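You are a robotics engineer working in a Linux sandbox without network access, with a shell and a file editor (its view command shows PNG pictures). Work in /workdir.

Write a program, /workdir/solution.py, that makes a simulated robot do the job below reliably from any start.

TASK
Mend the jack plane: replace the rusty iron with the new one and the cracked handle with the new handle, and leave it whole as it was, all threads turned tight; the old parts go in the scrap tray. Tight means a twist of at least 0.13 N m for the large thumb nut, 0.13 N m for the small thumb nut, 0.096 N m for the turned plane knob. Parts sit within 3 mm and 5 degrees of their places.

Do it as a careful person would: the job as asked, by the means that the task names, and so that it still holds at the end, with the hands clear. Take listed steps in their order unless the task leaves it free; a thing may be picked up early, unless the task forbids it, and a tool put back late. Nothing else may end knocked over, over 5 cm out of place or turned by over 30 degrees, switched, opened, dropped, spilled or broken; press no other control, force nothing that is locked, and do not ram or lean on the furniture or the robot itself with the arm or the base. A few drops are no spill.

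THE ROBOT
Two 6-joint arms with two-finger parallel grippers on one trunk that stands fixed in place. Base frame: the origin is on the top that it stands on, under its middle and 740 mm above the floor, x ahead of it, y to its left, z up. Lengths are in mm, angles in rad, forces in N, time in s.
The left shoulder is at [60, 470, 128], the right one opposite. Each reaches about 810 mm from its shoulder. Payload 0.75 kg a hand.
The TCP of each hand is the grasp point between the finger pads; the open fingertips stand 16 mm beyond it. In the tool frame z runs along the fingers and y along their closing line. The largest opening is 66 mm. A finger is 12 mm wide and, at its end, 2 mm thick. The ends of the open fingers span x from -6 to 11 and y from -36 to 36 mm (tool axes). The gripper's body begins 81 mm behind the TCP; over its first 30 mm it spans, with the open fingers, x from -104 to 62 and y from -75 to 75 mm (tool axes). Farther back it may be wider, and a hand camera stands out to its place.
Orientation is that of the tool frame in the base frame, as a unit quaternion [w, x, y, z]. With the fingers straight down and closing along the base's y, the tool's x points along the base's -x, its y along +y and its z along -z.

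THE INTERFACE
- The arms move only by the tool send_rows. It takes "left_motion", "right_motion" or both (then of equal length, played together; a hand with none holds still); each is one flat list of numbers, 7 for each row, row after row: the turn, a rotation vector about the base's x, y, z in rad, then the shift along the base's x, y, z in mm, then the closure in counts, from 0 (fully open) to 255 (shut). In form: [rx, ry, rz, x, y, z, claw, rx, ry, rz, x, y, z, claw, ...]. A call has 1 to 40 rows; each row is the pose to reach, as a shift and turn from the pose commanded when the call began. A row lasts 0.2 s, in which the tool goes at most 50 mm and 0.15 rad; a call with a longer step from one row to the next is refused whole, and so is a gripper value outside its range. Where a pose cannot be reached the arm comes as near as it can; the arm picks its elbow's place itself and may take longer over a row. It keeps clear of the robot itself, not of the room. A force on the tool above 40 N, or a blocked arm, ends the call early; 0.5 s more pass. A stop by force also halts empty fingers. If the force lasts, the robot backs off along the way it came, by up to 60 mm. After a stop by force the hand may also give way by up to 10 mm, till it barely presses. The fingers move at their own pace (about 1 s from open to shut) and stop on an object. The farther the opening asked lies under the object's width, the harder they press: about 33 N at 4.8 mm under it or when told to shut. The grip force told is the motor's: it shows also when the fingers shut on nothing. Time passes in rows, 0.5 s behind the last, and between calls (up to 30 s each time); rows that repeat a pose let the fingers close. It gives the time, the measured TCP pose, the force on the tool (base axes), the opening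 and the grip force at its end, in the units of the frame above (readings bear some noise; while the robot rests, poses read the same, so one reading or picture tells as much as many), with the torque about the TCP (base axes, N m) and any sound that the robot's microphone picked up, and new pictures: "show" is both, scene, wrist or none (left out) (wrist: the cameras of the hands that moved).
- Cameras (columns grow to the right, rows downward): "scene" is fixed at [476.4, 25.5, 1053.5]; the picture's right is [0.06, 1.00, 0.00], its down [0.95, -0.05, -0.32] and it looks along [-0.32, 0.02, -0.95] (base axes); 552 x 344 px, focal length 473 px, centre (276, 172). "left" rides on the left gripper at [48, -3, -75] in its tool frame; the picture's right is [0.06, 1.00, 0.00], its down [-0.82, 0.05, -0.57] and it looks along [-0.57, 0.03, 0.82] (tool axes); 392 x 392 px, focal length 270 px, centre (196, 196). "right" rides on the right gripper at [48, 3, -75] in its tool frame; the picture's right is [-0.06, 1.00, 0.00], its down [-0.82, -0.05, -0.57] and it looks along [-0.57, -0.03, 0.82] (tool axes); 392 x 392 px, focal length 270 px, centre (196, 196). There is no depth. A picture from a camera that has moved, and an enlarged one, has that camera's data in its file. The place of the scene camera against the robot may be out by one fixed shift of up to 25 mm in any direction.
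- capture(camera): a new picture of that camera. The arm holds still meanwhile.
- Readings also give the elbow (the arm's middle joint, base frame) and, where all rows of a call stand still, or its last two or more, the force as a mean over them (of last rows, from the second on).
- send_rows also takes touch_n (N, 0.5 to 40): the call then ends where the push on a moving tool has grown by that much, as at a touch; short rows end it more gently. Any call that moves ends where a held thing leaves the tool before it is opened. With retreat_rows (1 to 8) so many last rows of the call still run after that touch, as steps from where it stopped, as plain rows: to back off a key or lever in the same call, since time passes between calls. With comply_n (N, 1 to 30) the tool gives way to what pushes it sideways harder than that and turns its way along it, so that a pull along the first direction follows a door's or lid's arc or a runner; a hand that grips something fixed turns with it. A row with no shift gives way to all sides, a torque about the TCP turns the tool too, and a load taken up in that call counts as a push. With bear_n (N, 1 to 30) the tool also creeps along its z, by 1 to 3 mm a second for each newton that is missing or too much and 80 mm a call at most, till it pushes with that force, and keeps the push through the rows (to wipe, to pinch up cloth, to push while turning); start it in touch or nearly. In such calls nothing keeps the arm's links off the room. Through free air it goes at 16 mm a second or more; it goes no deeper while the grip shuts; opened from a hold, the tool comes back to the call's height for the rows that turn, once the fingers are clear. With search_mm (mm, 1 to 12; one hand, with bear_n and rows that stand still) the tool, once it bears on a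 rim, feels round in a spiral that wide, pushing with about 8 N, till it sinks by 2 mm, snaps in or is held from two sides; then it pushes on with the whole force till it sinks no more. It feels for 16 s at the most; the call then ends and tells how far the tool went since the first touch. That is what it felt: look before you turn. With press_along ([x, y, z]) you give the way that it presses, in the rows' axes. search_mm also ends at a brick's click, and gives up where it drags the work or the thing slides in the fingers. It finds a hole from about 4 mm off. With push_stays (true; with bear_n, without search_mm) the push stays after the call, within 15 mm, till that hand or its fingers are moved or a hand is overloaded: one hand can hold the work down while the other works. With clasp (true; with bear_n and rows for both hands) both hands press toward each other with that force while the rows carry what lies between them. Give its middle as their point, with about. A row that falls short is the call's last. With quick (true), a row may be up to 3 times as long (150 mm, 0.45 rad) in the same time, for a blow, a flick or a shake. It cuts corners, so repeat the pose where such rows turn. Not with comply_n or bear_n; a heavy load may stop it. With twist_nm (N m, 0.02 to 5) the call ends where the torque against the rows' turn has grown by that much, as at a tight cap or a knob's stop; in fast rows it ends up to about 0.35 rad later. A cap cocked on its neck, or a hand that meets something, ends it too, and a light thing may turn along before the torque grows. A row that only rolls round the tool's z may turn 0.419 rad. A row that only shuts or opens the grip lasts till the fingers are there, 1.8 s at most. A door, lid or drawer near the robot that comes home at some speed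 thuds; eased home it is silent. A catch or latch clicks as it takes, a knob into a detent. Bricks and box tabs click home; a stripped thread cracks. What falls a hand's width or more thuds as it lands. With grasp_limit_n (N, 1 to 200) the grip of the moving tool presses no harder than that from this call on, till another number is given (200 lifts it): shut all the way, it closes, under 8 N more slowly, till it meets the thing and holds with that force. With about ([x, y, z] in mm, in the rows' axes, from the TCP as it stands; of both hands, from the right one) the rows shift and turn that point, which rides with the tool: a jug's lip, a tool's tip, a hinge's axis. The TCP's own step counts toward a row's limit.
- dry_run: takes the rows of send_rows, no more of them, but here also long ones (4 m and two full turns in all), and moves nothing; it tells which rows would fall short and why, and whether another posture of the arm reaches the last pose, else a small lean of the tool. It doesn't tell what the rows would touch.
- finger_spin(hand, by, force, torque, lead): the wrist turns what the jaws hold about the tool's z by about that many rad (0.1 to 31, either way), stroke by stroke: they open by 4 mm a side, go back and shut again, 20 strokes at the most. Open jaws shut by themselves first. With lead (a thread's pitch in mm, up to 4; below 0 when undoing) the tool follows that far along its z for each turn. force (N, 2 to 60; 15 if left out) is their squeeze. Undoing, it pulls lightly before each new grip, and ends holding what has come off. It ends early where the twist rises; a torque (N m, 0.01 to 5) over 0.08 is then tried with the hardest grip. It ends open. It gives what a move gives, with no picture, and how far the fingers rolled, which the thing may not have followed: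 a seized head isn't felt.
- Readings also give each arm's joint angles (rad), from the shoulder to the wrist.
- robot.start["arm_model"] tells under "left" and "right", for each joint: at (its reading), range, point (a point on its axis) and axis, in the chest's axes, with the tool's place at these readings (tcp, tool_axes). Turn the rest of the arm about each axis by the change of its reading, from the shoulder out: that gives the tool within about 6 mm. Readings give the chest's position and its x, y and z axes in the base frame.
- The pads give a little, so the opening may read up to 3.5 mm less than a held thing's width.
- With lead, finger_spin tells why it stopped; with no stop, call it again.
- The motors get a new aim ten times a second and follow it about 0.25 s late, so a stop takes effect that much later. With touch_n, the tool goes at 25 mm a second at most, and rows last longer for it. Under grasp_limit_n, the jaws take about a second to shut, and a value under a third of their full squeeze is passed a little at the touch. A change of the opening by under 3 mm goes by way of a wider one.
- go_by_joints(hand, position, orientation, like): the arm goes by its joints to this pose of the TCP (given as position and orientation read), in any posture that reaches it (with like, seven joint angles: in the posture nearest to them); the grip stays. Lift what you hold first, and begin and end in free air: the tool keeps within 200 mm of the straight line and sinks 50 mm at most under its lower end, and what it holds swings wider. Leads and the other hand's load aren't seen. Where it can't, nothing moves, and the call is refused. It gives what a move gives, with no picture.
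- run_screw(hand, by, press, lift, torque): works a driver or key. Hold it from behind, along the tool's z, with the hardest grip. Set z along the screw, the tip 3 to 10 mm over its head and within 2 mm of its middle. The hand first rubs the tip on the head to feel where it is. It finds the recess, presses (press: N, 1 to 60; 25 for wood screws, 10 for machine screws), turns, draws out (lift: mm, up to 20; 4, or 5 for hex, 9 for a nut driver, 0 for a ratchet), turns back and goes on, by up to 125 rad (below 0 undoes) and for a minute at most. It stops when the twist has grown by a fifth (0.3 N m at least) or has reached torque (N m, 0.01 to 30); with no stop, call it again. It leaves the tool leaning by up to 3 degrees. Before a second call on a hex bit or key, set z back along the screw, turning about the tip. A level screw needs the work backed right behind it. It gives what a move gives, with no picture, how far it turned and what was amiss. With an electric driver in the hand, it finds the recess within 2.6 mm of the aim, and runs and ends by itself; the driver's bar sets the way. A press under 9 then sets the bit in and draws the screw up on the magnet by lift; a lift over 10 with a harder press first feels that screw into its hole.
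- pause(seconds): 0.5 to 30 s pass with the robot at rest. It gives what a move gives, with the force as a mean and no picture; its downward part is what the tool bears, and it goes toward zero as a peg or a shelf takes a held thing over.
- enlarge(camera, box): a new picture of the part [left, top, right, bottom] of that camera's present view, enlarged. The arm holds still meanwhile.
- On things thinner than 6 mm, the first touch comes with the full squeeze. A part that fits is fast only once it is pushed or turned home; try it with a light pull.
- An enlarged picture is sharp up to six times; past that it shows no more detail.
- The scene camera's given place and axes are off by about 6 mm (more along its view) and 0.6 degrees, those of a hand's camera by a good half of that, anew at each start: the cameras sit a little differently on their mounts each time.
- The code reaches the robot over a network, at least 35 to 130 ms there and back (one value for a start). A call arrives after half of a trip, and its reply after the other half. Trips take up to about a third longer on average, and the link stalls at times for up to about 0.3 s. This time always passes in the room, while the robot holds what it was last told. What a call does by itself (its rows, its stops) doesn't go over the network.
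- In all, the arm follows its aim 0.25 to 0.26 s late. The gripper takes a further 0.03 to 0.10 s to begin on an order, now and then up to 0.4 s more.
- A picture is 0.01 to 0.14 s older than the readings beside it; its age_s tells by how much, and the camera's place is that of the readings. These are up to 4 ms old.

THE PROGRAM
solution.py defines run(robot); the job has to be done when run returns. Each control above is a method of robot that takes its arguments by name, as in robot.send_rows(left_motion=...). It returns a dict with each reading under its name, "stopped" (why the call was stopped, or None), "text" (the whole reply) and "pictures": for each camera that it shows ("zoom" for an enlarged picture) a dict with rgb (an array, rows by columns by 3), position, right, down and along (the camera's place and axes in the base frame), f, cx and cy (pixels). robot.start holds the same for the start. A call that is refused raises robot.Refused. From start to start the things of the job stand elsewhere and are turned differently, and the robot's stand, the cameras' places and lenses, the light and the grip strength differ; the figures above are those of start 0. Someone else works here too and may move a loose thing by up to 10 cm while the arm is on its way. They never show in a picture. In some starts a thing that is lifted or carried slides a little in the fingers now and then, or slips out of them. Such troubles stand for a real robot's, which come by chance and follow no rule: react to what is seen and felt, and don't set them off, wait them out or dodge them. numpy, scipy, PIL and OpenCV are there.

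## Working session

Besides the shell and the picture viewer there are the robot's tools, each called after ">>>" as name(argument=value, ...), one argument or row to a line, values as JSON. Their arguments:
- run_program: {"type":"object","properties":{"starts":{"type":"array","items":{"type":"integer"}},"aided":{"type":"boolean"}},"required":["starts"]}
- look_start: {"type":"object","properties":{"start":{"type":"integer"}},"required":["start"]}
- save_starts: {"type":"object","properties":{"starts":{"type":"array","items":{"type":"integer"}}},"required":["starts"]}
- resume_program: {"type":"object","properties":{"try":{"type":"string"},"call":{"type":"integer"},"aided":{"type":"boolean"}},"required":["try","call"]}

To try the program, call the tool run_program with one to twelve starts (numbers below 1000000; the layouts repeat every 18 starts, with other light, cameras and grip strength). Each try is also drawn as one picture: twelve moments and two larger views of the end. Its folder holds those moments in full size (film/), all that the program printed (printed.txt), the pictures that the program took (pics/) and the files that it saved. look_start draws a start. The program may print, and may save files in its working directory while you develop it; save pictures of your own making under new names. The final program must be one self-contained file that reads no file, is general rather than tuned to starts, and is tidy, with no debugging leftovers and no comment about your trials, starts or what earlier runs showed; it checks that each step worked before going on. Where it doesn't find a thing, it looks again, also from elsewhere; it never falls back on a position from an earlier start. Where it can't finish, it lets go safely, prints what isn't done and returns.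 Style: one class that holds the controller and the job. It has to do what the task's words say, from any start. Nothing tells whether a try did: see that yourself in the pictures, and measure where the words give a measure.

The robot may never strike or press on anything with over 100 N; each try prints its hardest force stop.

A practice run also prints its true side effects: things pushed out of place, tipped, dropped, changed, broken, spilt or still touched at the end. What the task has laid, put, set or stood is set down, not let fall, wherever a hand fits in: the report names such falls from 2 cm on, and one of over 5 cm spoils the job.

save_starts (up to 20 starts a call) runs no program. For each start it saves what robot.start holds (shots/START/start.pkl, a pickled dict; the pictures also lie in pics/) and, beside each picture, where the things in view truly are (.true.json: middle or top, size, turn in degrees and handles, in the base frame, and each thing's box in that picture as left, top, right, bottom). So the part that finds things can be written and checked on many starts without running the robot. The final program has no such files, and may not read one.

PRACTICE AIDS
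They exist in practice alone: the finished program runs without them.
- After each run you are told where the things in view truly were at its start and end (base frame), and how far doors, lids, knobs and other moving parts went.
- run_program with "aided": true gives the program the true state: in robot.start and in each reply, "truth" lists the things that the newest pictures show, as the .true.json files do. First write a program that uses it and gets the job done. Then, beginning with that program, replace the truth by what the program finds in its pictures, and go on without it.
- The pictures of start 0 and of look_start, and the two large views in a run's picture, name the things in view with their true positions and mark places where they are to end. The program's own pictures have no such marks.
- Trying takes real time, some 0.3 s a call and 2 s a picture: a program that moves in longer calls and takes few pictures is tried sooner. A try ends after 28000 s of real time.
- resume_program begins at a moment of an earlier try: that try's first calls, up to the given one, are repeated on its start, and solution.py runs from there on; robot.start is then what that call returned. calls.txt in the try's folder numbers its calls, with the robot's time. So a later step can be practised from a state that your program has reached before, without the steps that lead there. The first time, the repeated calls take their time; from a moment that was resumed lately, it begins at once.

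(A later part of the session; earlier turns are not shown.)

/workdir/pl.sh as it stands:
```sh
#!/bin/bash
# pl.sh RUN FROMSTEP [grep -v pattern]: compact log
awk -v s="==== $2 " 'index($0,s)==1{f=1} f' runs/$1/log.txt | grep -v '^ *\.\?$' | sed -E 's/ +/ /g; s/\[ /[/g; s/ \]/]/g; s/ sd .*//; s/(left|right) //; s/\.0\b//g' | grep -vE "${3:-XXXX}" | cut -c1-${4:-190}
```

>>> run_program(
  starts=[174,175,176,177,178,179,180,181,182,183,184,187],
  aided=true,
)

```text
start 174: the program ran to its end; ended at 1650 s after 814 calls; force stops 0; side effects: none; picture: runs/040_start174/film.png
truly, at the start (base frame, mm): jack plane middle [114.0, -17.0, 54.0], turned 82.0 degrees; new iron middle [115.0, 311.0, 14.0], turned 84.0 degrees; lever cap middle [111.0, -40.0, 26.0], turned 82.0 degrees; new handle middle [-5.0, 156.0, 47.0], turned -178.0 degrees; turned plane knob middle [97.0, -136.0, 32.0], turned 82.0 degrees; large thumb nut middle [112.0, -33.0, 50.0], turned 82.0 degrees; small thumb nut middle [128.0, 80.0, 107.0], turned 82.0 degrees; rusty iron middle [112.0, -34.0, 16.0], turned 82.0 degrees; cracked handle middle [128.0, 80.0, 53.0], turned 82.0 degrees; scrap top [160.0, -280.0, 4.0], turned 90.0 degrees; scrap tray middle [160.0, -280.0, 14.0], turned 90.0 degrees; iron rest middle [85.0, 314.0, 6.0], turned 84.0 degrees
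truly, at the end (base frame, mm): jack plane middle [116.0, -18.0, 54.0], turned 80.0 degrees; new iron middle [112.0, -35.0, 15.0], turned 79.0 degrees; lever cap middle [111.0, -41.0, 26.0], turned 80.0 degrees; new handle middle [134.0, 78.0, 53.0], turned 80.0 degrees; turned plane knob middle [94.0, -136.0, 32.0], turned 80.0 degrees; large thumb nut middle [113.0, -34.0, 50.0], turned 56.0 degrees; small thumb nut middle [133.0, 78.0, 107.0], turned 155.0 degrees; rusty iron middle [207.0, -277.0, 6.0], turned 91.0 degrees; cracked handle middle [116.0, -237.0, 51.0], turned -180.0 degrees; scrap top [161.0, -279.0, 4.0], turned 90.0 degrees; scrap tray middle [161.0, -279.0, 14.0], turned 90.0 degrees; iron rest middle [85.0, 314.0, 6.0], turned 84.0 degrees
[738] The plane is mended.

start 175: the program ran to its end; ended at 1716 s after 887 calls; force stops 0; side effects: none; picture: runs/040_start175/film.png
truly, at the start (base frame, mm): jack plane middle [164.0, 83.0, 54.0], turned 107.0 degrees; new iron middle [301.0, 309.0, 14.0], turned 82.0 degrees; lever cap middle [170.0, 61.0, 26.0], turned 107.0 degrees; new handle middle [127.0, 333.0, 47.0], turned -109.0 degrees; turned plane knob middle [198.0, -32.0, 32.0], turned 107.0 degrees; large thumb nut middle [168.0, 67.0, 50.0], turned 107.0 degrees; small thumb nut middle [135.0, 176.0, 107.0], turned 107.0 degrees; rusty iron middle [168.0, 67.0, 16.0], turned 107.0 degrees; cracked handle middle [135.0, 176.0, 53.0], turned 107.0 degrees; scrap top [210.0, -230.0, 4.0], turned 90.0 degrees; iron rest middle [272.0, 313.0, 6.0], turned 82.0 degrees; scrap tray middle [210.0, -230.0, 14.0], turned 90.0 degrees
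truly, at the end (base frame, mm): jack plane middle [160.0, 92.0, 54.0], turned 105.0 degrees; new iron middle [165.0, 76.0, 16.0], turned 105.0 degrees; lever cap middle [166.0, 70.0, 26.0], turned 105.0 degrees; new handle middle [135.0, 187.0, 53.0], turned 105.0 degrees; turned plane knob middle [191.0, -23.0, 32.0], turned 105.0 degrees; large thumb nut middle [164.0, 77.0, 50.0], turned 169.0 degrees; small thumb nut middle [135.0, 187.0, 107.0], turned 85.0 degrees; rusty iron middle [259.0, -230.0, 6.0], turned 91.0 degrees; cracked handle middle [165.0, -188.0, 51.0], turned 1.0 degrees; scrap top [210.0, -230.0, 4.0], turned 90.0 degrees; iron rest middle [272.0, 313.0, 6.0], turned 82.0 degrees; scrap tray middle [210.0, -230.0, 14.0], turned 90.0 degrees
[811] The plane is mended.

start 176: the program ran to its end; ended at 1594 s after 791 calls; force stops 0; side effects: none; picture: runs/040_start176/film.png
truly, at the start (base frame, mm): jack plane middle [109.0, 36.0, 54.0], turned 99.0 degrees; new iron middle [103.0, 286.0, 14.0], turned 112.0 degrees; lever cap middle [113.0, 14.0, 26.0], turned 99.0 degrees; new handle middle [240.0, 95.0, 47.0], turned 114.0 degrees; turned plane knob middle [128.0, -82.0, 32.0], turned 99.0 degrees; large thumb nut middle [112.0, 20.0, 50.0], turned 99.0 degrees; small thumb nut middle [94.0, 133.0, 107.0], turned 99.0 degrees; rusty iron middle [112.0, 20.0, 16.0], turned 99.0 degrees; cracked handle middle [94.0, 133.0, 53.0], turned 99.0 degrees; scrap top [160.0, -230.0, 4.0], turned 90.0 degrees; scrap tray middle [160.0, -230.0, 14.0], turned 90.0 degrees; iron rest middle [76.0, 274.0, 6.0], turned 112.0 degrees
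truly, at the end (base frame, mm): jack plane middle [108.0, 45.0, 54.0], turned 99.0 degrees; new iron middle [111.0, 28.0, 16.0], turned 100.0 degrees; lever cap middle [111.0, 21.0, 26.0], turned 99.0 degrees; new handle middle [92.0, 141.0, 53.0], turned 99.0 degrees; turned plane knob middle [127.0, -74.0, 32.0], turned 99.0 degrees; large thumb nut middle [111.0, 29.0, 50.0], turned -4.0 degrees; small thumb nut middle [92.0, 141.0, 107.0], turned 70.0 degrees; rusty iron middle [113.0, -229.0, 6.0], turned 90.0 degrees; cracked handle middle [210.0, -187.0, 51.0], turned 0.0 degrees; scrap top [160.0, -230.0, 4.0], turned 90.0 degrees; scrap tray middle [160.0, -230.0, 14.0], turned 90.0 degrees; iron rest middle [75.0, 274.0, 6.0], turned 112.0 degrees
[717] The plane is mended.

start 177: the program ran to its end; ended at 2144 s after 1002 calls; force stops 0; side effects: none; picture: runs/040_start177/film.png
truly, at the start (base frame, mm): jack plane middle [139.0, 92.0, 54.0], turned 78.0 degrees; new iron middle [262.0, 335.0, 14.0], turned 89.0 degrees; lever cap middle [135.0, 70.0, 26.0], turned 78.0 degrees; new handle middle [91.0, 114.0, 30.0], turned 141.0 degrees; turned plane knob middle [115.0, -26.0, 32.0], turned 78.0 degrees; large thumb nut middle [136.0, 76.0, 50.0], turned 78.0 degrees; small thumb nut middle [159.0, 188.0, 107.0], turned 78.0 degrees; rusty iron middle [136.0, 75.0, 16.0], turned 78.0 degrees; cracked handle middle [159.0, 188.0, 53.0], turned 78.0 degrees; scrap top [160.0, -230.0, 4.0], turned 90.0 degrees; iron rest middle [232.0, 336.0, 6.0], turned 89.0 degrees; scrap tray middle [160.0, -230.0, 14.0], turned 90.0 degrees
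truly, at the end (base frame, mm): jack plane middle [137.0, 102.0, 54.0], turned 75.0 degrees; new iron middle [133.0, 86.0, 16.0], turned -105.0 degrees; lever cap middle [131.0, 79.0, 26.0], turned 75.0 degrees; new handle middle [163.0, 196.0, 53.0], turned 75.0 degrees; turned plane knob middle [105.0, -14.0, 32.0], turned 75.0 degrees; large thumb nut middle [133.0, 86.0, 50.0], turned 105.0 degrees; small thumb nut middle [163.0, 196.0, 107.0], turned -42.0 degrees; rusty iron middle [100.0, -231.0, 6.0], turned 90.0 degrees; cracked handle middle [205.0, -189.0, 51.0], turned 0.0 degrees; scrap top [160.0, -230.0, 4.0], turned 90.0 degrees; iron rest middle [232.0, 335.0, 6.0], turned 90.0 degrees; scrap tray middle [160.0, -230.0, 14.0], turned 90.0 degrees
[291] Mishap: the new iron sticks on its bolt.
[327] Mishap: the new iron is not where it was.
[754] Mishap: the small nut is not where it was.
[921] The plane is mended.

start 178: the program ran to its end; ended at 1637 s after 832 calls; force stops 0; side effects: none; picture: runs/040_start178/film.png
truly, at the start (base frame, mm): jack plane middle [198.0, -7.0, 54.0], turned 97.0 degrees; new iron middle [209.0, 346.0, 14.0], turned 106.0 degrees; lever cap middle [201.0, -29.0, 26.0], turned 97.0 degrees; new handle middle [58.0, 128.0, 47.0], turned -160.0 degrees; turned plane knob middle [214.0, -126.0, 32.0], turned 97.0 degrees; large thumb nut middle [200.0, -23.0, 50.0], turned 97.0 degrees; small thumb nut middle [185.0, 90.0, 107.0], turned 97.0 degrees; rusty iron middle [200.0, -23.0, 16.0], turned 97.0 degrees; cracked handle middle [185.0, 90.0, 53.0], turned 97.0 degrees; scrap tray middle [210.0, -280.0, 14.0], turned 90.0 degrees; iron rest middle [180.0, 337.0, 6.0], turned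 106.0 degrees
truly, at the end (base frame, mm): jack plane middle [196.0, -9.0, 54.0], turned 94.0 degrees; new iron middle [198.0, -26.0, 16.0], turned 95.0 degrees; lever cap middle [198.0, -31.0, 26.0], turned 94.0 degrees; new handle middle [190.0, 89.0, 53.0], turned 95.0 degrees; turned plane knob middle [206.0, -128.0, 32.0], turned 94.0 degrees; large thumb nut middle [198.0, -25.0, 50.0], turned -169.0 degrees; small thumb nut middle [189.0, 89.0, 107.0], turned 145.0 degrees; rusty iron middle [258.0, -280.0, 6.0], turned 90.0 degrees; cracked handle middle [166.0, -237.0, 51.0], turned -180.0 degrees; scrap top [210.0, -280.0, 4.0], turned 90.0 degrees; iron rest middle [180.0, 337.0, 6.0], turned 106.0 degrees; scrap tray middle [210.0, -280.0, 14.0], turned 90.0 degrees
[752] The plane is mended.

start 179: the program ran to its end; ended at 1653 s after 817 calls; force stops 0; side effects: none; picture: runs/040_start179/film.png
truly, at the start (base frame, mm): jack plane middle [166.0, 23.0, 54.0], turned 77.0 degrees; new iron middle [184.0, 303.0, 14.0], turned 64.0 degrees; lever cap middle [161.0, 2.0, 26.0], turned 77.0 degrees; new handle middle [10.0, 128.0, 47.0], turned 116.0 degrees; turned plane knob middle [140.0, -94.0, 32.0], turned 77.0 degrees; large thumb nut middle [162.0, 8.0, 50.0], turned 77.0 degrees; small thumb nut middle [187.0, 119.0, 107.0], turned 77.0 degrees; rusty iron middle [162.0, 7.0, 16.0], turned 77.0 degrees; cracked handle middle [187.0, 119.0, 53.0], turned 77.0 degrees; scrap top [160.0, -280.0, 4.0], turned 90.0 degrees; scrap tray middle [160.0, -280.0, 14.0], turned 90.0 degrees
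truly, at the end (base frame, mm): jack plane middle [165.0, 30.0, 54.0], turned 74.0 degrees; new iron middle [160.0, 13.0, 16.0], turned 74.0 degrees; lever cap middle [158.0, 8.0, 26.0], turned 74.0 degrees; new handle middle [192.0, 124.0, 53.0], turned 74.0 degrees; turned plane knob middle [133.0, -85.0, 32.0], turned 74.0 degrees; large thumb nut middle [161.0, 15.0, 50.0], turned -25.0 degrees; small thumb nut middle [191.0, 125.0, 107.0], turned 71.0 degrees; rusty iron middle [208.0, -277.0, 6.0], turned 90.0 degrees; cracked handle middle [116.0, -279.0, 51.0], turned 90.0 degrees; scrap top [160.0, -280.0, 4.0], turned 90.0 degrees; iron rest middle [157.0, 316.0, 6.0], turned 64.0 degrees; scrap tray middle [160.0, -280.0, 14.0], turned 90.0 degrees
[739] The plane is mended.

start 180: the program ran to its end; ended at 1815 s after 893 calls; force stops 0; side effects: none; picture: runs/040_start180/film.png
truly, at the start (base frame, mm): jack plane middle [164.0, -20.0, 54.0], turned 113.0 degrees; new iron middle [243.0, 322.0, 14.0], turned 75.0 degrees; lever cap middle [173.0, -41.0, 26.0], turned 113.0 degrees; new handle middle [52.0, 199.0, 47.0], turned -3.0 degrees; turned plane knob middle [212.0, -130.0, 32.0], turned 113.0 degrees; large thumb nut middle [171.0, -35.0, 50.0], turned 113.0 degrees; small thumb nut middle [126.0, 70.0, 107.0], turned 113.0 degrees; rusty iron middle [171.0, -35.0, 16.0], turned 113.0 degrees; cracked handle middle [126.0, 70.0, 53.0], turned 113.0 degrees; scrap top [210.0, -280.0, 4.0], turned 90.0 degrees; scrap tray middle [210.0, -280.0, 14.0], turned 90.0 degrees; iron rest middle [214.0, 330.0, 6.0], turned 75.0 degrees
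truly, at the end (base frame, mm): jack plane middle [160.0, -22.0, 54.0], turned 107.0 degrees; new iron middle [164.0, -40.0, 15.0], turned 107.0 degrees; lever cap middle [167.0, -44.0, 26.0], turned 107.0 degrees; new handle middle [130.0, 71.0, 53.0], turned 108.0 degrees; turned plane knob middle [196.0, -137.0, 32.0], turned 107.0 degrees; large thumb nut middle [165.0, -38.0, 50.0], turned 174.0 degrees; small thumb nut middle [131.0, 71.0, 107.0], turned 137.0 degrees; rusty iron middle [273.0, -279.0, 6.0], turned 90.0 degrees; cracked handle middle [165.0, -239.0, 51.0], turned -180.0 degrees; scrap top [210.0, -280.0, 4.0], turned 90.0 degrees; iron rest middle [214.0, 330.0, 6.0], turned 75.0 degrees; scrap tray middle [210.0, -280.0, 14.0], turned 90.0 degrees
[336] Mishap: the plane is not where it was.
[632] Mishap: the left arm stopped in row 1 (left hand): the held thing left the tool; the commanded pose is now the measured one.
[816] The plane is mended.

start 181: the program ran to its end; ended at 1767 s after 846 calls; force stops 0; side effects: none; picture: runs/040_start181/film.png
truly, at the start (base frame, mm): jack plane middle [103.0, 66.0, 54.0], turned 95.0 degrees; new iron middle [254.0, 254.0, 14.0], turned 120.0 degrees; lever cap middle [105.0, 43.0, 26.0], turned 95.0 degrees; new handle middle [218.0, 258.0, 28.0], turned -143.0 degrees; turned plane knob middle [113.0, -54.0, 32.0], turned 95.0 degrees; large thumb nut middle [104.0, 50.0, 50.0], turned 95.0 degrees; small thumb nut middle [95.0, 163.0, 107.0], turned 95.0 degrees; rusty iron middle [104.0, 49.0, 16.0], turned 95.0 degrees; cracked handle middle [95.0, 163.0, 53.0], turned 95.0 degrees; scrap top [160.0, -230.0, 4.0], turned 90.0 degrees; iron rest middle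 [228.0, 239.0, 6.0], turned 120.0 degrees; scrap tray middle [160.0, -230.0, 14.0], turned 90.0 degrees
truly, at the end (base frame, mm): jack plane middle [101.0, 73.0, 54.0], turned 95.0 degrees; new iron middle [102.0, 56.0, 16.0], turned 94.0 degrees; lever cap middle [104.0, 50.0, 26.0], turned 95.0 degrees; new handle middle [93.0, 171.0, 53.0], turned 95.0 degrees; turned plane knob middle [111.0, -46.0, 32.0], turned 95.0 degrees; large thumb nut middle [103.0, 58.0, 50.0], turned 81.0 degrees; small thumb nut middle [94.0, 171.0, 107.0], turned 17.0 degrees; rusty iron middle [222.0, -229.0, 6.0], turned 90.0 degrees; cracked handle middle [160.0, -245.0, 51.0], turned -90.0 degrees; scrap top [160.0, -230.0, 4.0], turned 90.0 degrees; iron rest middle [228.0, 239.0, 6.0], turned 120.0 degrees; scrap tray middle [160.0, -230.0, 14.0], turned 90.0 degrees
[771] The plane is mended.

start 182: the program ran to its end; ended at 1626 s after 810 calls; force stops 0; side effects: none; picture: runs/040_start182/film.png
truly, at the start (base frame, mm): jack plane middle [161.0, 28.0, 54.0], turned 111.0 degrees; new iron middle [262.0, 318.0, 14.0], turned 107.0 degrees; lever cap middle [170.0, 7.0, 26.0], turned 111.0 degrees; new handle middle [33.0, 146.0, 47.0], turned -96.0 degrees; turned plane knob middle [205.0, -83.0, 32.0], turned 111.0 degrees; large thumb nut middle [167.0, 13.0, 50.0], turned 111.0 degrees; small thumb nut middle [125.0, 119.0, 107.0], turned 111.0 degrees; rusty iron middle [167.0, 13.0, 16.0], turned 111.0 degrees; cracked handle middle [125.0, 119.0, 53.0], turned 111.0 degrees; scrap tray middle [160.0, -230.0, 14.0], turned 90.0 degrees; iron rest middle [233.0, 309.0, 6.0], turned 107.0 degrees
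truly, at the end (base frame, mm): jack plane middle [156.0, 41.0, 54.0], turned 111.0 degrees; new iron middle [163.0, 25.0, 15.0], turned 111.0 degrees; lever cap middle [164.0, 20.0, 26.0], turned 111.0 degrees; new handle middle [121.0, 133.0, 53.0], turned 111.0 degrees; turned plane knob middle [199.0, -71.0, 32.0], turned 111.0 degrees; large thumb nut middle [162.0, 26.0, 50.0], turned -156.0 degrees; small thumb nut middle [121.0, 133.0, 107.0], turned -138.0 degrees; rusty iron middle [205.0, -226.0, 6.0], turned -90.0 degrees; cracked handle middle [113.0, -241.0, 51.0], turned 180.0 degrees; scrap top [160.0, -230.0, 4.0], turned 90.0 degrees; iron rest middle [233.0, 309.0, 6.0], turned 107.0 degrees; scrap tray middle [160.0, -230.0, 14.0], turned 90.0 degrees
[734] The plane is mended.

start 183: the program ran to its end; ended at 1649 s after 838 calls; force stops 0; side effects: none; picture: runs/040_start183/film.png
truly, at the start (base frame, mm): jack plane middle [145.0, 60.0, 54.0], turned 100.0 degrees; new iron middle [214.0, 352.0, 14.0], turned 101.0 degrees; lever cap middle [149.0, 38.0, 26.0], turned 100.0 degrees; new handle middle [274.0, 29.0, 47.0], turned 114.0 degrees; large thumb nut middle [147.0, 44.0, 50.0], turned 100.0 degrees; small thumb nut middle [127.0, 156.0, 107.0], turned 100.0 degrees; rusty iron middle [148.0, 43.0, 16.0], turned 100.0 degrees; cracked handle middle [127.0, 156.0, 53.0], turned 100.0 degrees; scrap tray middle [160.0, -230.0, 14.0], turned 90.0 degrees
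truly, at the end (base frame, mm): jack plane middle [144.0, 71.0, 54.0], turned 97.0 degrees; new iron middle [147.0, 54.0, 15.0], turned 97.0 degrees; lever cap middle [147.0, 48.0, 26.0], turned 97.0 degrees; new handle middle [133.0, 168.0, 53.0], turned 97.0 degrees; turned plane knob middle [159.0, -48.0, 32.0], turned 97.0 degrees; large thumb nut middle [146.0, 56.0, 50.0], turned 164.0 degrees; small thumb nut middle [132.0, 169.0, 107.0], turned 167.0 degrees; rusty iron middle [223.0, -226.0, 6.0], turned -89.0 degrees; cracked handle middle [161.0, -242.0, 51.0], turned -90.0 degrees; scrap top [160.0, -230.0, 4.0], turned 90.0 degrees; iron rest middle [184.0, 345.0, 6.0], turned 101.0 degrees; scrap tray middle [160.0, -230.0, 14.0], turned 90.0 degrees
[758] The plane is mended.

start 184: the program ran to its end; ended at 1612 s after 780 calls; force stops 0; side effects: none; picture: runs/040_start184/film.png
truly, at the start (base frame, mm): jack plane middle [154.0, 81.0, 54.0], turned 73.0 degrees; new iron middle [241.0, 388.0, 14.0], turned 96.0 degrees; lever cap middle [148.0, 59.0, 26.0], turned 73.0 degrees; new handle middle [-24.0, 178.0, 47.0], turned 81.0 degrees; turned plane knob middle [120.0, -34.0, 32.0], turned 73.0 degrees; large thumb nut middle [149.0, 65.0, 50.0], turned 73.0 degrees; small thumb nut middle [182.0, 175.0, 107.0], turned 73.0 degrees; rusty iron middle [149.0, 65.0, 16.0], turned 73.0 degrees; cracked handle middle [182.0, 175.0, 53.0], turned 73.0 degrees; scrap top [160.0, -230.0, 4.0], turned 90.0 degrees; iron rest middle [211.0, 385.0, 6.0], turned 96.0 degrees; scrap tray middle [160.0, -230.0, 14.0], turned 90.0 degrees
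truly, at the end (base frame, mm): jack plane middle [155.0, 89.0, 54.0], turned 70.0 degrees; new iron middle [149.0, 74.0, 16.0], turned 70.0 degrees; lever cap middle [147.0, 67.0, 26.0], turned 70.0 degrees; new handle middle [189.0, 180.0, 53.0], turned 70.0 degrees; turned plane knob middle [114.0, -23.0, 32.0], turned 70.0 degrees; large thumb nut middle [150.0, 74.0, 50.0], turned 89.0 degrees; small thumb nut middle [189.0, 181.0, 107.0], turned 109.0 degrees; rusty iron middle [223.0, -230.0, 6.0], turned -90.0 degrees; cracked handle middle [116.0, -189.0, 51.0], turned 0.0 degrees; scrap top [160.0, -230.0, 4.0], turned 90.0 degrees; iron rest middle [211.0, 385.0, 6.0], turned 96.0 degrees; scrap tray middle [160.0, -230.0, 14.0], turned 90.0 degrees
[705] The plane is mended.

start 187: the program ran to its end; ended at 1676 s after 846 calls; force stops 0; side effects: none; picture: runs/040_start187/film.png
truly, at the start (base frame, mm): jack plane middle [111.0, -23.0, 54.0], turned -94.0 degrees; new iron middle [36.0, -264.0, 14.0], turned -114.0 degrees; lever cap middle [113.0, -1.0, 26.0], turned -94.0 degrees; new handle middle [208.0, -319.0, 47.0], turned 31.0 degrees; turned plane knob middle [120.0, 96.0, 32.0], turned -94.0 degrees; large thumb nut middle [113.0, -7.0, 50.0], turned -94.0 degrees; small thumb nut middle [104.0, -121.0, 107.0], turned -94.0 degrees; rusty iron middle [113.0, -7.0, 16.0], turned -94.0 degrees; cracked handle middle [104.0, -121.0, 53.0], turned -94.0 degrees; scrap top [40.0, 230.0, 4.0], turned -90.0 degrees; plane leaflet middle [333.0, 23.0, 133.0], turned -90.0 degrees; iron rest middle [63.0, -277.0, 6.0], turned -114.0 degrees; scrap tray middle [40.0, 230.0, 14.0], turned -90.0 degrees
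truly, at the end (base frame, mm): jack plane middle [109.0, -36.0, 54.0], turned -95.0 degrees; new iron middle [110.0, -18.0, 15.0], turned -95.0 degrees; lever cap middle [110.0, -13.0, 26.0], turned -95.0 degrees; new handle middle [99.0, -133.0, 53.0], turned -96.0 degrees; turned plane knob middle [120.0, 84.0, 32.0], turned -95.0 degrees; large thumb nut middle [110.0, -20.0, 50.0], turned -66.0 degrees; small thumb nut middle [100.0, -134.0, 107.0], turned -77.0 degrees; rusty iron middle [100.0, 228.0, 6.0], turned -90.0 degrees; cracked handle middle [-7.0, 193.0, 51.0], turned 179.0 degrees; scrap top [40.0, 230.0, 4.0], turned -90.0 degrees; iron rest middle [63.0, -276.0, 6.0], turned -114.0 degrees
[765] The plane is mended.
```

```bash
cd /workdir && grep -h PROBE runs/040_*/log.txt | sed 's/ 0\.[0-9]* 0\.[0-9]* 0\.[0-9]* \(0\.[0-9]*\) \[/ \1[/g'; ./pl.sh 040_start177 2 'travel' 200 | head -60
```

```text
PROBE large nut 0.09[0] 0.09[1] 0.10[1] 0.22[2] 0.17[3]
PROBE small nut 0.07[0] 0.04[1] 0.14[1] 0.11[1] 0.13[1]
PROBE large nut 0.07[0] 0.08[0] 0.14[1] 0.16[2] 0.15[3]
PROBE small nut -0.01 0.10 0.13 0.10 [0] 0.20[0] 0.14[1] 0.21[1] 0.31[2]
PROBE large nut -0.01 0.04 0.05 0.05 [0] 0.03[0] 0.13[1] 0.14[1] 0.17[3]
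PROBE small nut 0.10[0] 0.09[1] 0.13[1] 0.18[2] 0.28[3]
PROBE large nut 0.09[0] 0.11[0] 0.13[0] 0.20[1] 0.17[2]
PROBE small nut 0.18[1] 0.13[1] 0.16[1] 0.12[2] 0.23[3]
PROBE large nut 0.05[0] 0.12[0] 0.10[1] 0.15[2] 0.17[3]
PROBE small nut 0.10[0] 0.10[0] 0.11[0] 0.24[1] 0.12[2]
PROBE large nut 0.08[0] 0.12[1] 0.14[1] 0.11[2] 0.10[2]
PROBE small nut 0.08[0] 0.08[0] 0.11[0] 0.11[1] 0.10[1]
PROBE large nut 0.09[0] 0.09[1] 0.14[1] 0.14[2] 0.18[4]
PROBE small nut 0.13[0] 0.21[0] 0.10[1] 0.09[0] 0.27[1]
PROBE large nut -0.03 0.07 0.15 0.06 [0] 0.16[0] 0.11[1] 0.13[1] 0.17[2]
PROBE small nut 0.05[0] 0.10[0] 0.10[0] 0.14[1] 0.16[2]
PROBE large nut 0.09[0] 0.15[1] 0.10[1] 0.19[3] 0.16[4]
PROBE small nut 0.07[0] 0.12[1] 0.18[1] 0.14[2] 0.25[3]
PROBE large nut 0.09[0] 0.09[1] 0.16[1] 0.15[2] 0.20[4]
PROBE small nut 0.10[1] 0.13[1] 0.02[2] 0.28[2] 0.19[3]
PROBE large nut 0.07[0] 0.07[0] 0.16[1] 0.15[1] 0.13[2]
PROBE small nut 0.10[1] 0.09[1] 0.13[1] 0.13[2] 0.16[3]
PROBE large nut 0.05[0] 0.07[0] 0.12[1] 0.17[2] 0.17[3]
PROBE small nut 0.03[0] 0.08[0] 0.12[1] 0.14[2] 0.18[2]
==== 2 locate new iron call 102 t 297.4 real 03:19:41
[127-127 t375] candidates new iron [259. 341. 14.8] y90.1 t0.4 ; [258.3 340.9 11.2] y90 t2.6 ; [259.5 341.2 16.9] y90.1 t0.6 TRUE new iron [262, 335, 14] 89 0
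 fit o031 confirm new iron share 0.99 step [0.7 -0.1 -0.] [0.1 -0.1 0.2]
 fit o032 confirm new iron share 0.94 step [-0.3 -8.7 -1.3] [-5.6 -0.3 -1.3]
 fit o033 confirm new iron share 0.98 step [0.1 1. 0.1] [2.3 1.1 1.7]
[127-127 t375] chart [150, 25]
 fit o034 confirm new iron share 0.77 step [-0.2 1. 0.3] [1. 2.1 -1.3]
 fit o035 confirm new iron share 0.89 step [-0.9 0.6 1.1] [1.2 -2.3 0.2]
 fit o036 confirm new iron share 0.90 step [0.1 1.4 -0.5] [-0.8 -0.2 -0.5]
 fit o037 confirm new iron share 0.98 step [0. -0.1 0.6] [-0.2 0. -0.2]
[127-135 t408] study new iron True [254.6 339. 14.] y89.8 t0 fitted False TRUE new iron [262, 335, 14] 89 0
[135-135 t408] chart [150, 25]
==== 3 set_aside large nut call 135 t 408.3 real 03:20:54
[135-135 t408] wrist_for large nut -2.9 2.9
 fit o038 confirm plane share 0.88 step [0.7 -0.3 0.1] [1. 3. -1.7]
[138-139 t429] look plane jack plan [139, 92, 54] 78 0 | large thu [136, 76, 50] 78 0
[139-140 t431] glide at [135. 79. 97.] miss [0.2 0. -0.1] [-0.6 0.3 -1.6] F [0.2, 0.1, -0.6] w 42.8
[140-140 t431] settle at [135. 79. 97.] miss [0.2 0. -0.1] [-0.6 0.3 -1.6] F [0.2, 0.1, -0.6] w 42.8
 fit o039 confirm plane share 0.88 step [0. 0.1 0.1] [-0.7 0.4 -0.]
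[140-141 t432] look plane jack plan [139, 92, 54] 78 0 | large thu [136, 76, 50] 78 0
[141-142 t435] glide at [135. 79. 62.] miss [0.2 0.1 -0.] [-0.9 0.7 -2.2] F [-0.8, -0.3, 0.4] w 42.8
 fit o040 confirm plane share 0.87 step [-0.1 0. -0.1] [-0.2 0.1 0.2]
[142-143 t436] look plane jack plan [139, 92, 54] 78 0 | large thu [136, 76, 50] 78 0
[143-144 t437] settle at [135. 79. 62.] miss [-0.2 -0.4 -0.1] [0.3 -0.2 -0.2] F [-0.6, 0.5, 0.2] w 42.8
[144-145 t438] close large nut w 28.7 G 32.6
[145-146 t443] roll True j5 2.894 lag 0.006 Tz -0.02 F [-0.4, 0.6, 1.8] turns 0.00
[147-148 t448] roll True j5 -2.899 lag -0.001 Tz 0.02 F [1.4, -1, 0.3] turns 0.92
 fit o041 confirm plane share 0.83 step [-0. -0. -0.1] [0.2 -0.1 0.]
[148-149 t449] look plane jack plan [139, 92, 54] 78 0 | large thu [136, 76, 51] 50 0
[149-150 t451] settle at [135. 79. 62.] miss [-0. -0.4 0.1] [-0.4 0.3 -0.3] F [-0.2, -0.2, -1.2] w 42.8
[150-151 t452] close large nut w 29.2 G 33.3
[151-152 t456] roll True j5 2.894 lag 0.006 Tz -0.04 F [-0.1, 3.1, -0.6] turns 0.92
[153-154 t462] roll True j5 -2.899 lag -0.001 Tz -0.02 F [-0.3, -0.7, 0.6] turns 1.85
 fit o042 confirm plane share 0.86 step [-0. -0. 0.] [0. -0.1 -0.2]
[154-155 t462] look plane jack plan [139, 92, 54] 78 0 | large thu [136, 76, 52] 21 0
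[155-156 t464] settle at [135. 79. 63.] miss [-0.2 -0.3 0.2] [-0.6 -0. -0.7] F [-1.5, 2.1, 0] w 42.8
[156-157 t466] close large nut w 29.1 G 33.1
[157-158 t470] roll True j5 2.894 lag 0.006 Tz -0.1 F [0.1, 0.8, 0.2] turns 1.85
[159-160 t476] roll True j5 -2.892 lag -0.008 Tz 0.05 F [0.4, 0.5, -0.4] turns 2.77
 fit o043 confirm plane share 0.84 step [-0. 0. 0.] [-0.1 0.2 0.]
[160-161 t476] look plane jack plan [140, 92, 54] 78 0 | large thu [136, 76, 53] -8 0
[161-164 t481] settle at [135. 79. 64.] miss [-0.3 -0.5 0.] [-0.4 -0.1 -1.] F [-0.6, 0, -0.6] w 43.1
[164-165 t482] close large nut w 28.7 G 32.4
[165-166 t487] roll True j5 2.892 lag 0.008 Tz 0 F [-1, 1, -0.4] turns 2.77
[167-168 t492] roll True j5 -2.892 lag -0.008 Tz 0 F [0.5, -1.7, -0.4] turns 3.69
 fit o044 confirm plane share 0.84 step [-0. 0. -0.] [0. 0. 0.]
[168-169 t493] look plane jack plan [140, 92, 54] 78 0 | large thu [136, 76, 53] -36 0
[169-170 t495] settle at [135. 79. 65.] miss [-0.3 -0.5 -0.1] [-0.5 0. -0.9] F [-0.4, 1.2, -1.1] w 43
[170-171 t496] close large nut w 28.9 G 32.7
[171-172 t500] roll True j5 2.897 lag 0.003 Tz -0.02 F [-0.9, 2.1, 0] turns 3.69
[173-174 t506] roll True j5 -2.892 lag -0.008 Tz 0.02 F [0, 1.5, -0.4] turns 4.62
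 fit o045 confirm plane share 0.83 step [-0. 0. 0.] [-0. -0.1 0.1]
[174-175 t506] look plane jack plan [140, 92, 54] 78 0 | large thu [136, 76, 54] -65 0
[175-176 t508] settle at [135. 79. 66.] miss [-0.3 -0.5 -0.2] [-0.7 -0.2 -1.1] F [-0.3, 3, -1.7] w 43.1
[176-177 t509] close large nut w 29.1 G 32.5
[177-178 t514] roll True j5 2.897 lag 0.003 Tz -0.04 F [-1, 1.8, 1.8] turns 4.62
[178-179 t516] glide at [135. 79. 75.] miss [-1.1 -0.2 -0.1] [0.6 -3.8 6.5] F [-1.2, 3.3, -17.3] w 29.1
[178-180 t517] tug False F [-2.8, 2.6, 5]
[181-182 t522] roll True j5 -2.894 lag -0.006 Tz 0.02 F [0.3, 0.8, 0.3] turns 5.54
 fit o046 confirm plane share 0.87 step [-0. -0. -0.3] [1.1 0.3 0.]
```

```bash
cd /workdir && ./pl.sh 040_start177 6 'zzz' 220 | head -150
```

```text
==== 6 fit new iron call 252 t 662.9 real 03:24:07
[252-252 t663] plan new iron tool tilt 0 -> [136. 78. 15.5] y78.5 t12
[253-254 t670] travel at [310. -430. 316.] miss [-0.2 0. -0.1] [-0.6 -0. -0.3] F [-0.1, -0.1, -0.6] w 59.5
[253-255 t677] travel at [256. 390. 94.] miss [0.2 0.2 0.1] [-0.9 1. -2.8] F [-0.2, -1.8, 0.2] w 60.4
 fit o064 confirm new iron share 1.00 step [-0. 0.1 0.1] [-1.1 -0.4 -0.8]
[255-256 t678] look new iron new iron [262, 335, 14] 89 0
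[256-257 t680] glide at [256. 390. 59.] miss [0. 0.3 -0.1] [-1.4 0.3 -1.3] F [0, 0, -0.6] w 60.4
[257-257 t680] settle at [256. 390. 59.] miss [0. 0.3 -0.1] [-1.4 0.3 -1.3] F [0, 0, -0.6] w 60.4
 fit o065 confirm new iron share 1.00 step [-0. 0.1 -0.] [0.1 -0.3 -0.1]
[257-258 t680] look new iron new iron [262, 335, 14] 89 0
[258-259 t683] glide at [256. 390. 24.] miss [0.2 0.5 -0.] [-1.5 0.7 -3.] F [1.2, 0.8, 0.3] w 60.4
 fit o066 confirm new iron share 0.93 step [0.1 0. -0.1] [-0. -0.1 0.]
[259-260 t684] look new iron new iron [262, 335, 14] 89 0
[260-262 t686] settle at [257. 390. 24.] miss [-0.2 -0.1 -0.1] [0.2 0.3 -0.4] F [-0.1, -0.4, -0.8] w 60.4
[262-263 t688] close new iron w 46.6 G 33
[263-263 t688] take new iron [49.88 -0.42 10.6]
[263-264 t690] glide at [256. 389. 41.] miss [0.1 -0. -0.1] [0.9 0.3 1.1] F [0.2, -0.2, -2.5] w 46.6
[264-265 t692] glide at [256. 389. 53.] miss [0.3 0.1 -0.1] [-0.5 1.4 0.8] F [1.7, 0.5, -2.1] w 46.6
[265-266 t695] glide at [256. 389. 65.] miss [0.3 -0.2 -0.2] [0.2 1.4 0.4] F [0.4, -1.1, -3.1] w 46.6
 fit o067 inspect share 0.96 step [0.5 -0.2 0.2] [-0.4 0.3 0.1]
[267-268 t702] travel at [145. 124. 96.] miss [0.3 0.1 0.] [-0.9 1.6 -0.7] F [-0.5, -0.9, -2.9] w 46.6
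 fit o068 inspect share 0.85 step [-0.2 -0.6 -0.1] [0.1 0.1 -0.5]
 fit o069 confirm plane share 0.90 step [0.1 -0.2 -0.] [2.2 1.9 0.8]
[268-269 t702] look plane jack plan [139, 93, 54] 78 0 | new iron [139, 73, 76] 78 11 grip [0.3 -0.7 0.1] [50.1 0. 11.] h 59.2
[269-270 t705] glide at [145. 125. 81.] miss [0.3 -0.2 -0.2] [-0.3 1.8 -0.1] F [0.1, 1, -2.2] w 46.6
 fit o070 inspect share 0.93 step [-0.1 0.8 0.1] [0.4 -0. 0.3]
 fit o071 confirm plane share 0.93 step [0. -0. -0.] [-0.1 0.7 0.3]
[270-271 t706] look plane jack plan [139, 93, 54] 78 0 | new iron [137, 75, 61] 78 11 grip [0.2 0.1 0.2] [49.7 0. 10.7] h 45
[271-281 t720] settle at [145. 124. 79.] miss [-0.1 -0.3 -0.1] [0.2 0.7 -0.7] F [-0.5, -0.6, -2.2] w 46.6
[269-282 t723] thread new iron h 33 off [7.1 -0.1] F [-0.3, -1.4, -0.8]
[282-283 t725] glide at [145. 124. 67.] miss [-0.1 -0.1 0.1] [-0.5 0.5 1.2] F [0.5, -1.8, -2.3] w 46.6
 fit o072 inspect share 0.95 step [-0.2 -0.7 -0.1] [-0.4 0. -0.2]
 fit o073 confirm plane share 0.94 step [0. -0.1 0.] [-0.5 -0.4 0.1]
[283-284 t726] look plane jack plan [139, 93, 54] 78 0 | new iron [136, 76, 45] 78 12 grip [0.1 -0.6 0.1] [50.1 0.1 10.9] h 29.1
[284-285 t729] glide at [145. 124. 50.] miss [0.1 -0.1 0.2] [-1.1 0.5 -2.] F [0.2, 1.8, 1.9] w 46.6
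 fit o074 inspect share 0.96 step [-0.1 2.9 -0.] [-0.2 0. 2.8]
 fit o075 confirm plane share 0.96 step [-0. -0. 0.1] [-0.6 0. 0.3]
[285-286 t730] look plane jack plan [139, 93, 54] 78 0 | new iron [137, 75, 35] 78 8 grip [-0. 2.3 0.1] [50.3 0.1 8.1] h 18.4
[286-289 t734] settle at [145. 123. 50.] miss [0. 0.2 -0.] [-0.9 -0. -0.7] F [0.4, 2.4, -2.9] w 46.6
[289-290 t736] glide at [145. 123. 42.] miss [-0.1 0.1 0.] [-0.8 0. -1.2] F [0.6, 1.8, 1.6] w 46.6
 fit o076 inspect share 0.89 step [-0.5 7.5 -0.1] [-0.1 -0. 6.9]
 fit o077 confirm plane share 0.96 step [-0. -0.1 -0.1] [0.1 -0.1 0.]
[290-291 t737] look plane jack plan [139, 93, 54] 78 0 | new iron [137, 75, 31] 78 3 grip [-0.6 9.8 0.] [50.2 0.1 1.2] h 13.8
!!!! Mishap: the new iron sticks on its bolt.
 "", line 1996, in attempt
 "", line 1928, in fit
---- recover new iron set()
[291-292 t739] glide at [146. 123. 59.] miss [-0.2 -0.2 0.1] [0.8 -0.6 2.9] F [-0.3, 0.5, -2.3] w 46.6
[292-293 t741] glide at [146. 123. 71.] miss [-0.3 -0. -0.1] [0.8 -0.2 2.5] F [0.4, 0.1, -2.5] w 46.6
[293-294 t743] glide at [146. 123. 84.] miss [-0.4 -0.1 -0.3] [0.2 0.3 3.] F [0.8, -1.7, -2.9] w 46.6
[294-294 t743] plan new iron tool tilt 15 -> [217.4 324.3 14.] y-98.2 t0
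[294-296 t760] travel at [210. 276. 69.] miss [-0. 0.2 -0.1] [-0.5 0.4 0.2] F [0, -1, -2.8] w 46.6
 fit o078 inspect share 0.84 step [-0.2 0.7 -0.1] [0.9 0.1 -0.1]
[297-298 t764] glide at [210. 277. 30.] miss [-0. 0.2 -0.1] [-1.1 0.1 -1.4] F [0.7, 0.9, -2] w 46.6
[298-298 t764] settle at [210. 277. 30.] miss [-0. 0.2 -0.1] [-1.1 0.1 -1.4] F [0.7, 0.9, -2] w 46.6
[298-299 t766] glide at [210. 277. 22.] miss [-0.2 -0. 0.] [-0.1 0.5 -1.] F [0, -0.3, 0] w 46.6
[301-302 t771] glide at [211. 284. 68.] miss [-0.3 0.1 -0.1] [1. -1.1 1.] F [0.3, -0.7, 0.1] w 59.4
 fit o079 confirm new iron share 1.00 step [0. -0. 0.2] [0.6 -0. -1.1]
[302-303 t772] look new iron new iron [220, 323, 14] -98 0
[304-305 t777] travel at [139. 164. 296.] miss [-0.2 0.1 0.2] [0.7 -0.6 0.4] F [-0.4, 1.5, -1.7] w 66.1
[306-306 t778] candidates plane [139.4 92.6 1.8] y78.3 t0.5 TRUE jack plan [139, 93, 54] 78 0
 fit o080 confirm plane share 0.92 step [0.1 0.3 0.] [0.2 -0. 1.8]
[307-308 t783] travel at [141. 144. 216.] miss [-0.2 0. 0.1] [1.4 0.2 0.1] F [-0.7, -2, 1] w 66.1
 fit o081 confirm plane share 0.89 step [-0.2 0.3 0.1] [-0.2 0.1 -0.9]
[309-310 t789] travel at [178. 115. 186.] miss [-0.1 0.2 -0.2] [0.8 0. 0.7] F [0.1, 0.6, -1.1] w 66.1
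 fit o082 confirm plane share 0.84 step [0.1 0. 0.] [0.1 0.7 -0.6]
[311-312 t795] travel at [173. 75. 166.] miss [-0. 0.3 0.1] [0.1 0.4 -0.4] F [0.2, -0.5, 0.2] w 66.1
 fit o083 confirm plane share 0.83 step [-0. -0.1 -0.1] [0.2 -0.2 1.]
[306-313 t796] study plane True [140.3 95.9 0.] y78.2 t0 fitted False TRUE jack plan [139, 93, 54] 78 0
[314-315 t801] travel at [288. 324. 296.] miss [-0. 0.2 0.2] [0.5 -0.3 -0.9] F [1.1, -0.4, 0.6] w 66.1
[316-316 t802] candidates new iron [214.7 327.1 9.8] y-98.4 t3.8 ; [214.8 327.3 10.] y82.4 t3.8 ; [217.3 320. 20.9] y82.1 t2 TRUE new iron [220, 323, 14] -98 0
 fit o084 confirm new iron share 0.86 step [11.4 -3.3 0.9] [-7.5 7.3 27.9]
[317-318 t806] travel at [274. 332. 216.] miss [0.2 0.3 -0.1] [-0.2 0.1 -1.2] F [1.4, -1.1, 0.5] w 66.1
 fit o085 confirm new iron share 0.83 step [0.4 0.8 -0.2] [0.5 -0.6 -2.8]
[319-320 t812] travel at [245. 369. 186.] miss [-0.1 0.5 -0.4] [-0.9 0. -1.] F [1.8, -0.1, 1.2] w 66.1
 fit o086 confirm new iron share 0.71 step [-0.9 -2.4 0.8] [-4.7 -6.2 -5.6]
[321-322 t818] travel at [205. 365. 166.] miss [0.1 0.3 0.1] [0.1 1. -1.1] F [-0.9, -0.5, -0.5] w 66.1
 fit o087 confirm new iron share 0.71 step [-0.5 0.7 -0.7] [0.8 -2.9 0.8]
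[316-323 t819] study new iron True [220. 333.5 31.7] y-97.5 t8.3 fitted False TRUE new iron [220, 323, 14] -98 0
[323-323 t819] plan new iron tool tilt 8 -> [136. 80.4 15.5] y78.2 t12
[324-326 t830] travel at [204. 296. 113.] miss [0.5 0.3 0.1] [0.5 -0.3 -2.2] F [-0.4, -0.1, 0.6] w 60.1
 fit o088 confirm new iron share 0.21 step [0. -0.2 0.1] [0.9 0.4 -0.5]
 fit o089 confirm new iron share 0.29 step [0.1 -0.5 0.1] [4.3 0.4 -0.6]
!!!! Mishap: the new iron is not where it was.
 "", line 1996, in attempt
 "", line 1917, in fit
 "", line 1743, in fetch
 "", line 1667, in pick
 "", line 1582, in approach
 "", line 1136, in look
---- recover new iron {'new iron'}
[328-329 t837] travel at [69. 97. 296.] miss [0. -0.2 -0.] [0.4 -1.3 -1.4] F [-0.4, 3, -2.6] w 66.1
[330-330 t837] candidates plane [141.8 90.1 2.7] y78.6 t1.2 TRUE jack plan [139, 93, 54] 78 0
 fit o090 confirm plane share 0.82 step [-0.6 0.5 0.2] [0.3 0.2 3.]
[331-332 t843] travel at [88. 94. 216.] miss [0.1 -0.1 -0.1] [0.5 -0.2 -0.2] F [1, -2.3, 1.1] w 66.1
 fit o091 confirm plane share 0.81 step [-0.1 0.2 0.] [-0.7 -0.4 0.5]
[333-334 t849] travel at [117. 131. 186.] miss [-0.1 0. -0.3] [0.3 1. -0.6] F [0.4, -1.9, 0] w 66.1
 fit o092 confirm plane share 0.86 step [0.1 0.3 0.1] [-0.5 -0.7 -0.4]
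[335-336 t856] travel at [157. 127. 166.] miss [-0. 0. 0.] [0.2 0.1 -1.8] F [0.1, -0.5, 0.5] w 66.1
 fit o093 confirm plane share 0.92 step [0.3 0.3 0.] [-1. 0.8 0.6]
[330-337 t857] study plane True [140.3 95.7 0.] y78.5 t0 fitted False TRUE jack plan [139, 93, 54] 78 0
[338-339 t862] travel at [253. 395. 296.] miss [-0.1 -0. -0.1] [2.2 -0.5 -1.1] F [0.6, -1.3, -1.1] w 66.1
[340-340 t863] candidates new iron [212.8 325.8 9.4] y82.7 t6.7 ; [-151.8 73.9 0.6] y97 t10.7 ; [-130.3 87.7 18.9] y92.1 t10.2 TRUE new iron [220, 323, 14] -98 0
 fit o094 confirm new iron share 0.90 step [-0.4 6.5 -0.2] [-0.6 0.4 6.4]
[341-342 t868] travel at [257. 352. 216.] miss [0.2 0.6 -0.1] [0.1 -0.2 -2.8] F [-0.8, 0, -1.6] w 66.1
 fit o095 confirm new iron share 0.83 step [0.9 -0.5 0.1] [-0. 1. -0.9]
[343-344 t873] travel at [213. 369. 186.] miss [0. 0.1 -0.2] [0.4 1.4 -0.8] F [1.2, -1.8, 1.2] w 66.1
 fit o096 confirm new iron share 0.82 step [0.3 0.2 -0.] [0.2 0.8 0.5]
[345-346 t879] travel at [181. 346. 166.] miss [0.3 0.2 0.1] [0.6 0.1 -1.3] F [-0.3, -0.8, -0.1] w 66.1
 fit o097 confirm new iron share 0.83 step [0.5 0.4 -0.1] [-0.6 1.2 -0.1]
 fit o098 confirm new iron share 0.85 step [-0.5 1.4 0.2] [-0.7 1. 2.1]
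 fit o099 confirm new iron share 0.82 step [0.4 0.7 -0.1] [0.1 -0. -0.3]
 fit o100 confirm new iron share 0.84 step [0.3 -0.5 -0.3] [0. -0.7 -0.6]
 fit o101 confirm new iron share 0.82 step [0. 0.1 0.2] [-0.4 -0.2 1.9]
[340-347 t880] study new iron True [215.2 325.4 14.] y82.7 t0 fitted False TRUE new iron [220, 323, 14] -98 0
[347-347 t880] plan new iron None
[347-347 t880] plan new iron tool tilt 0 -> [219.5 324.1 14.] y-90.2 t0
[348-349 t891] travel at [216. 329. 94.] miss [0.3 0.5 -0.1] [-0.4 0.8 -1.9] F [0.1, 0.4, -0.2] w 60
 fit o102 confirm new iron share 0.93 step [-0. 0.3 -0.1] [-1.3 0.7 -1.1]
[349-350 t892] look new iron new iron [220, 323, 14] -98 0
[350-351 t894] glide at [215. 329. 59.] miss [0.3 0.2 -0.2] [-0.9 1. -1.2] F [-0.1, 0.6, 0.4] w 60
[351-351 t894] settle at [215. 329. 59.] miss [0.3 0.2 -0.2] [-0.9 1. -1.2] F [-0.1, 0.6, 0.4] w 60
 fit o103 confirm new iron share 0.90 step [0. -0.1 -0.1] [-1.1 0.2 -0.3]
[351-352 t895] look new iron new iron [220, 323, 14] -98 0
[352-353 t897] glide at [215. 328. 24.] miss [0.3 0.5 0.1] [-0.7 1.4 -2.1] F [-1, -1.3, -0.4] w 60
 fit o104 confirm new iron share 0.81 step [-0. -0. 0.] [-1.1 -0.3 -0.1]
[353-354 t898] look new iron new iron [220, 323, 14] -98 0
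[354-356 t901] settle at [215. 327. 24.] miss [0.2 0.1 0.1] [-0. 0.4 -0.1] F [0.5, -0.4, 0.4] w 60
[356-357 t903] close new iron w 46.7 G 33
[357-357 t903] take new iron [2.72 0.48 10.07]
[357-358 t905] glide at [215. 327. 40.] miss [-0.1 0. -0.2] [0.3 1.4 1.6] F [2.3, -1.7, -2.9] w 46.7
[358-359 t907] glide at [215. 327. 52.] miss [0.1 -0.2 -0.4] [0.1 1.1 0.8] F [1, -1.1, -2.7] w 46.7
[359-360 t909] glide at [215. 327. 64.] miss [0. -0.2 -0.2] [0.9 0.6 0.6] F [1.3, -0.4, -1.7] w 46.7
 fit o105 inspect share 0.89 step [-0.2 0.1 -0.2] [-3.8 -0.4 -0.1]
[361-363 t922] travel at [219. 318. 69.] miss [0.3 0.3 0.2] [-0.9 1.3 -2.7] F [1.1, -0.8, -1.9] w 46.7
 fit o106 inspect share 0.79 step [0.1 -1.2 -0.2] [1.7 0. 0.2]
[364-365 t925] glide at [219. 319. 30.] miss [0.3 0.4 0.3] [-1.1 1.4 -0.9] F [-0.7, 0.1, -2.5] w 46.7
[365-366 t926] settle at [219. 319. 30.] miss [-0.3 0.1 -0.2] [0.2 0.2 -0.6] F [-0.1, 0.2, -2.5] w 46.7
[366-367 t929] glide at [219. 319. 22.] miss [0.2 0.4 -0.] [-1.3 1.5 -2.5] F [-1.3, 2.5, 4.7] w 46.7
[369-370 t933] glide at [220. 316. 70.] miss [-0. -0. 0.1] [1.3 -0.6 0.4] F [-0.6, -0.3, -1.2] w 59.6
 fit o107 confirm new iron share 0.79 step [-0. 0.1 0.3] [2.2 0.1 0.1]
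[370-371 t934] look new iron new iron [224, 313, 14] 89 0
[371-371 t934] plan new iron tool tilt 0 -> [137. 78.6 15.5] y78.6 t12
[372-373 t938] travel at [221. 270. 94.] miss [0. 0.2 0.2] [-1.1 1.6 -1.8] F [1.1, -2.2, 1.1] w 59.6
 fit o108 confirm new iron share 1.00 step [0. 0. -0.] [1.5 0. -0.3]
[373-374 t939] look new iron new iron [224, 313, 14] 89 0
[374-375 t941] glide at [221. 270. 59.] miss [0.3 0.3 0.1] [0.1 1.1 -1.8] F [0.6, -0.3, 0.3] w 59.6
[375-375 t941] settle at [221. 270. 59.] miss [0.3 0.3 0.1] [0.1 1.1 -1.8] F [0.6, -0.3, 0.3] w 59.6
 fit o109 confirm new iron share 0.98 step [-0.1 0.2 0.] [0.3 0.4 -0.1]
[375-376 t942] look new iron new iron [224, 313, 14] 89 0
```

```bash
cd /workdir && cat mont.py | head -20; python3 mont.py /tmp/m.jpg 4 runs/040_start177/o0{84,85,86,87,94,95,96,97}.jpg 2>&1 | tail -3
```

```text
import sys, numpy as np
from PIL import Image
out=sys.argv[1]; n=int(sys.argv[2]); fs=sys.argv[3:]
ims=[Image.open(f).convert('RGB') for f in fs]
w=max(i.width for i in ims); h=max(i.height for i in ims)
M=Image.new('RGB',(w*n,h*((len(ims)+n-1)//n)))
for k,i in enumerate(ims): M.paste(i,((k%n)*w,(k//n)*h))
import os
k=float(os.environ.get("S",1)); M.resize((int(M.width*k),int(M.height*k)),Image.LANCZOS).save(out)
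```

```bash
cd /workdir && S=0.55 python3 mont.py /tmp/m.jpg 4 runs/040_start177/o0{84,85,86,87,94,95,96,97}.jpg
```

```text
(no output)
```

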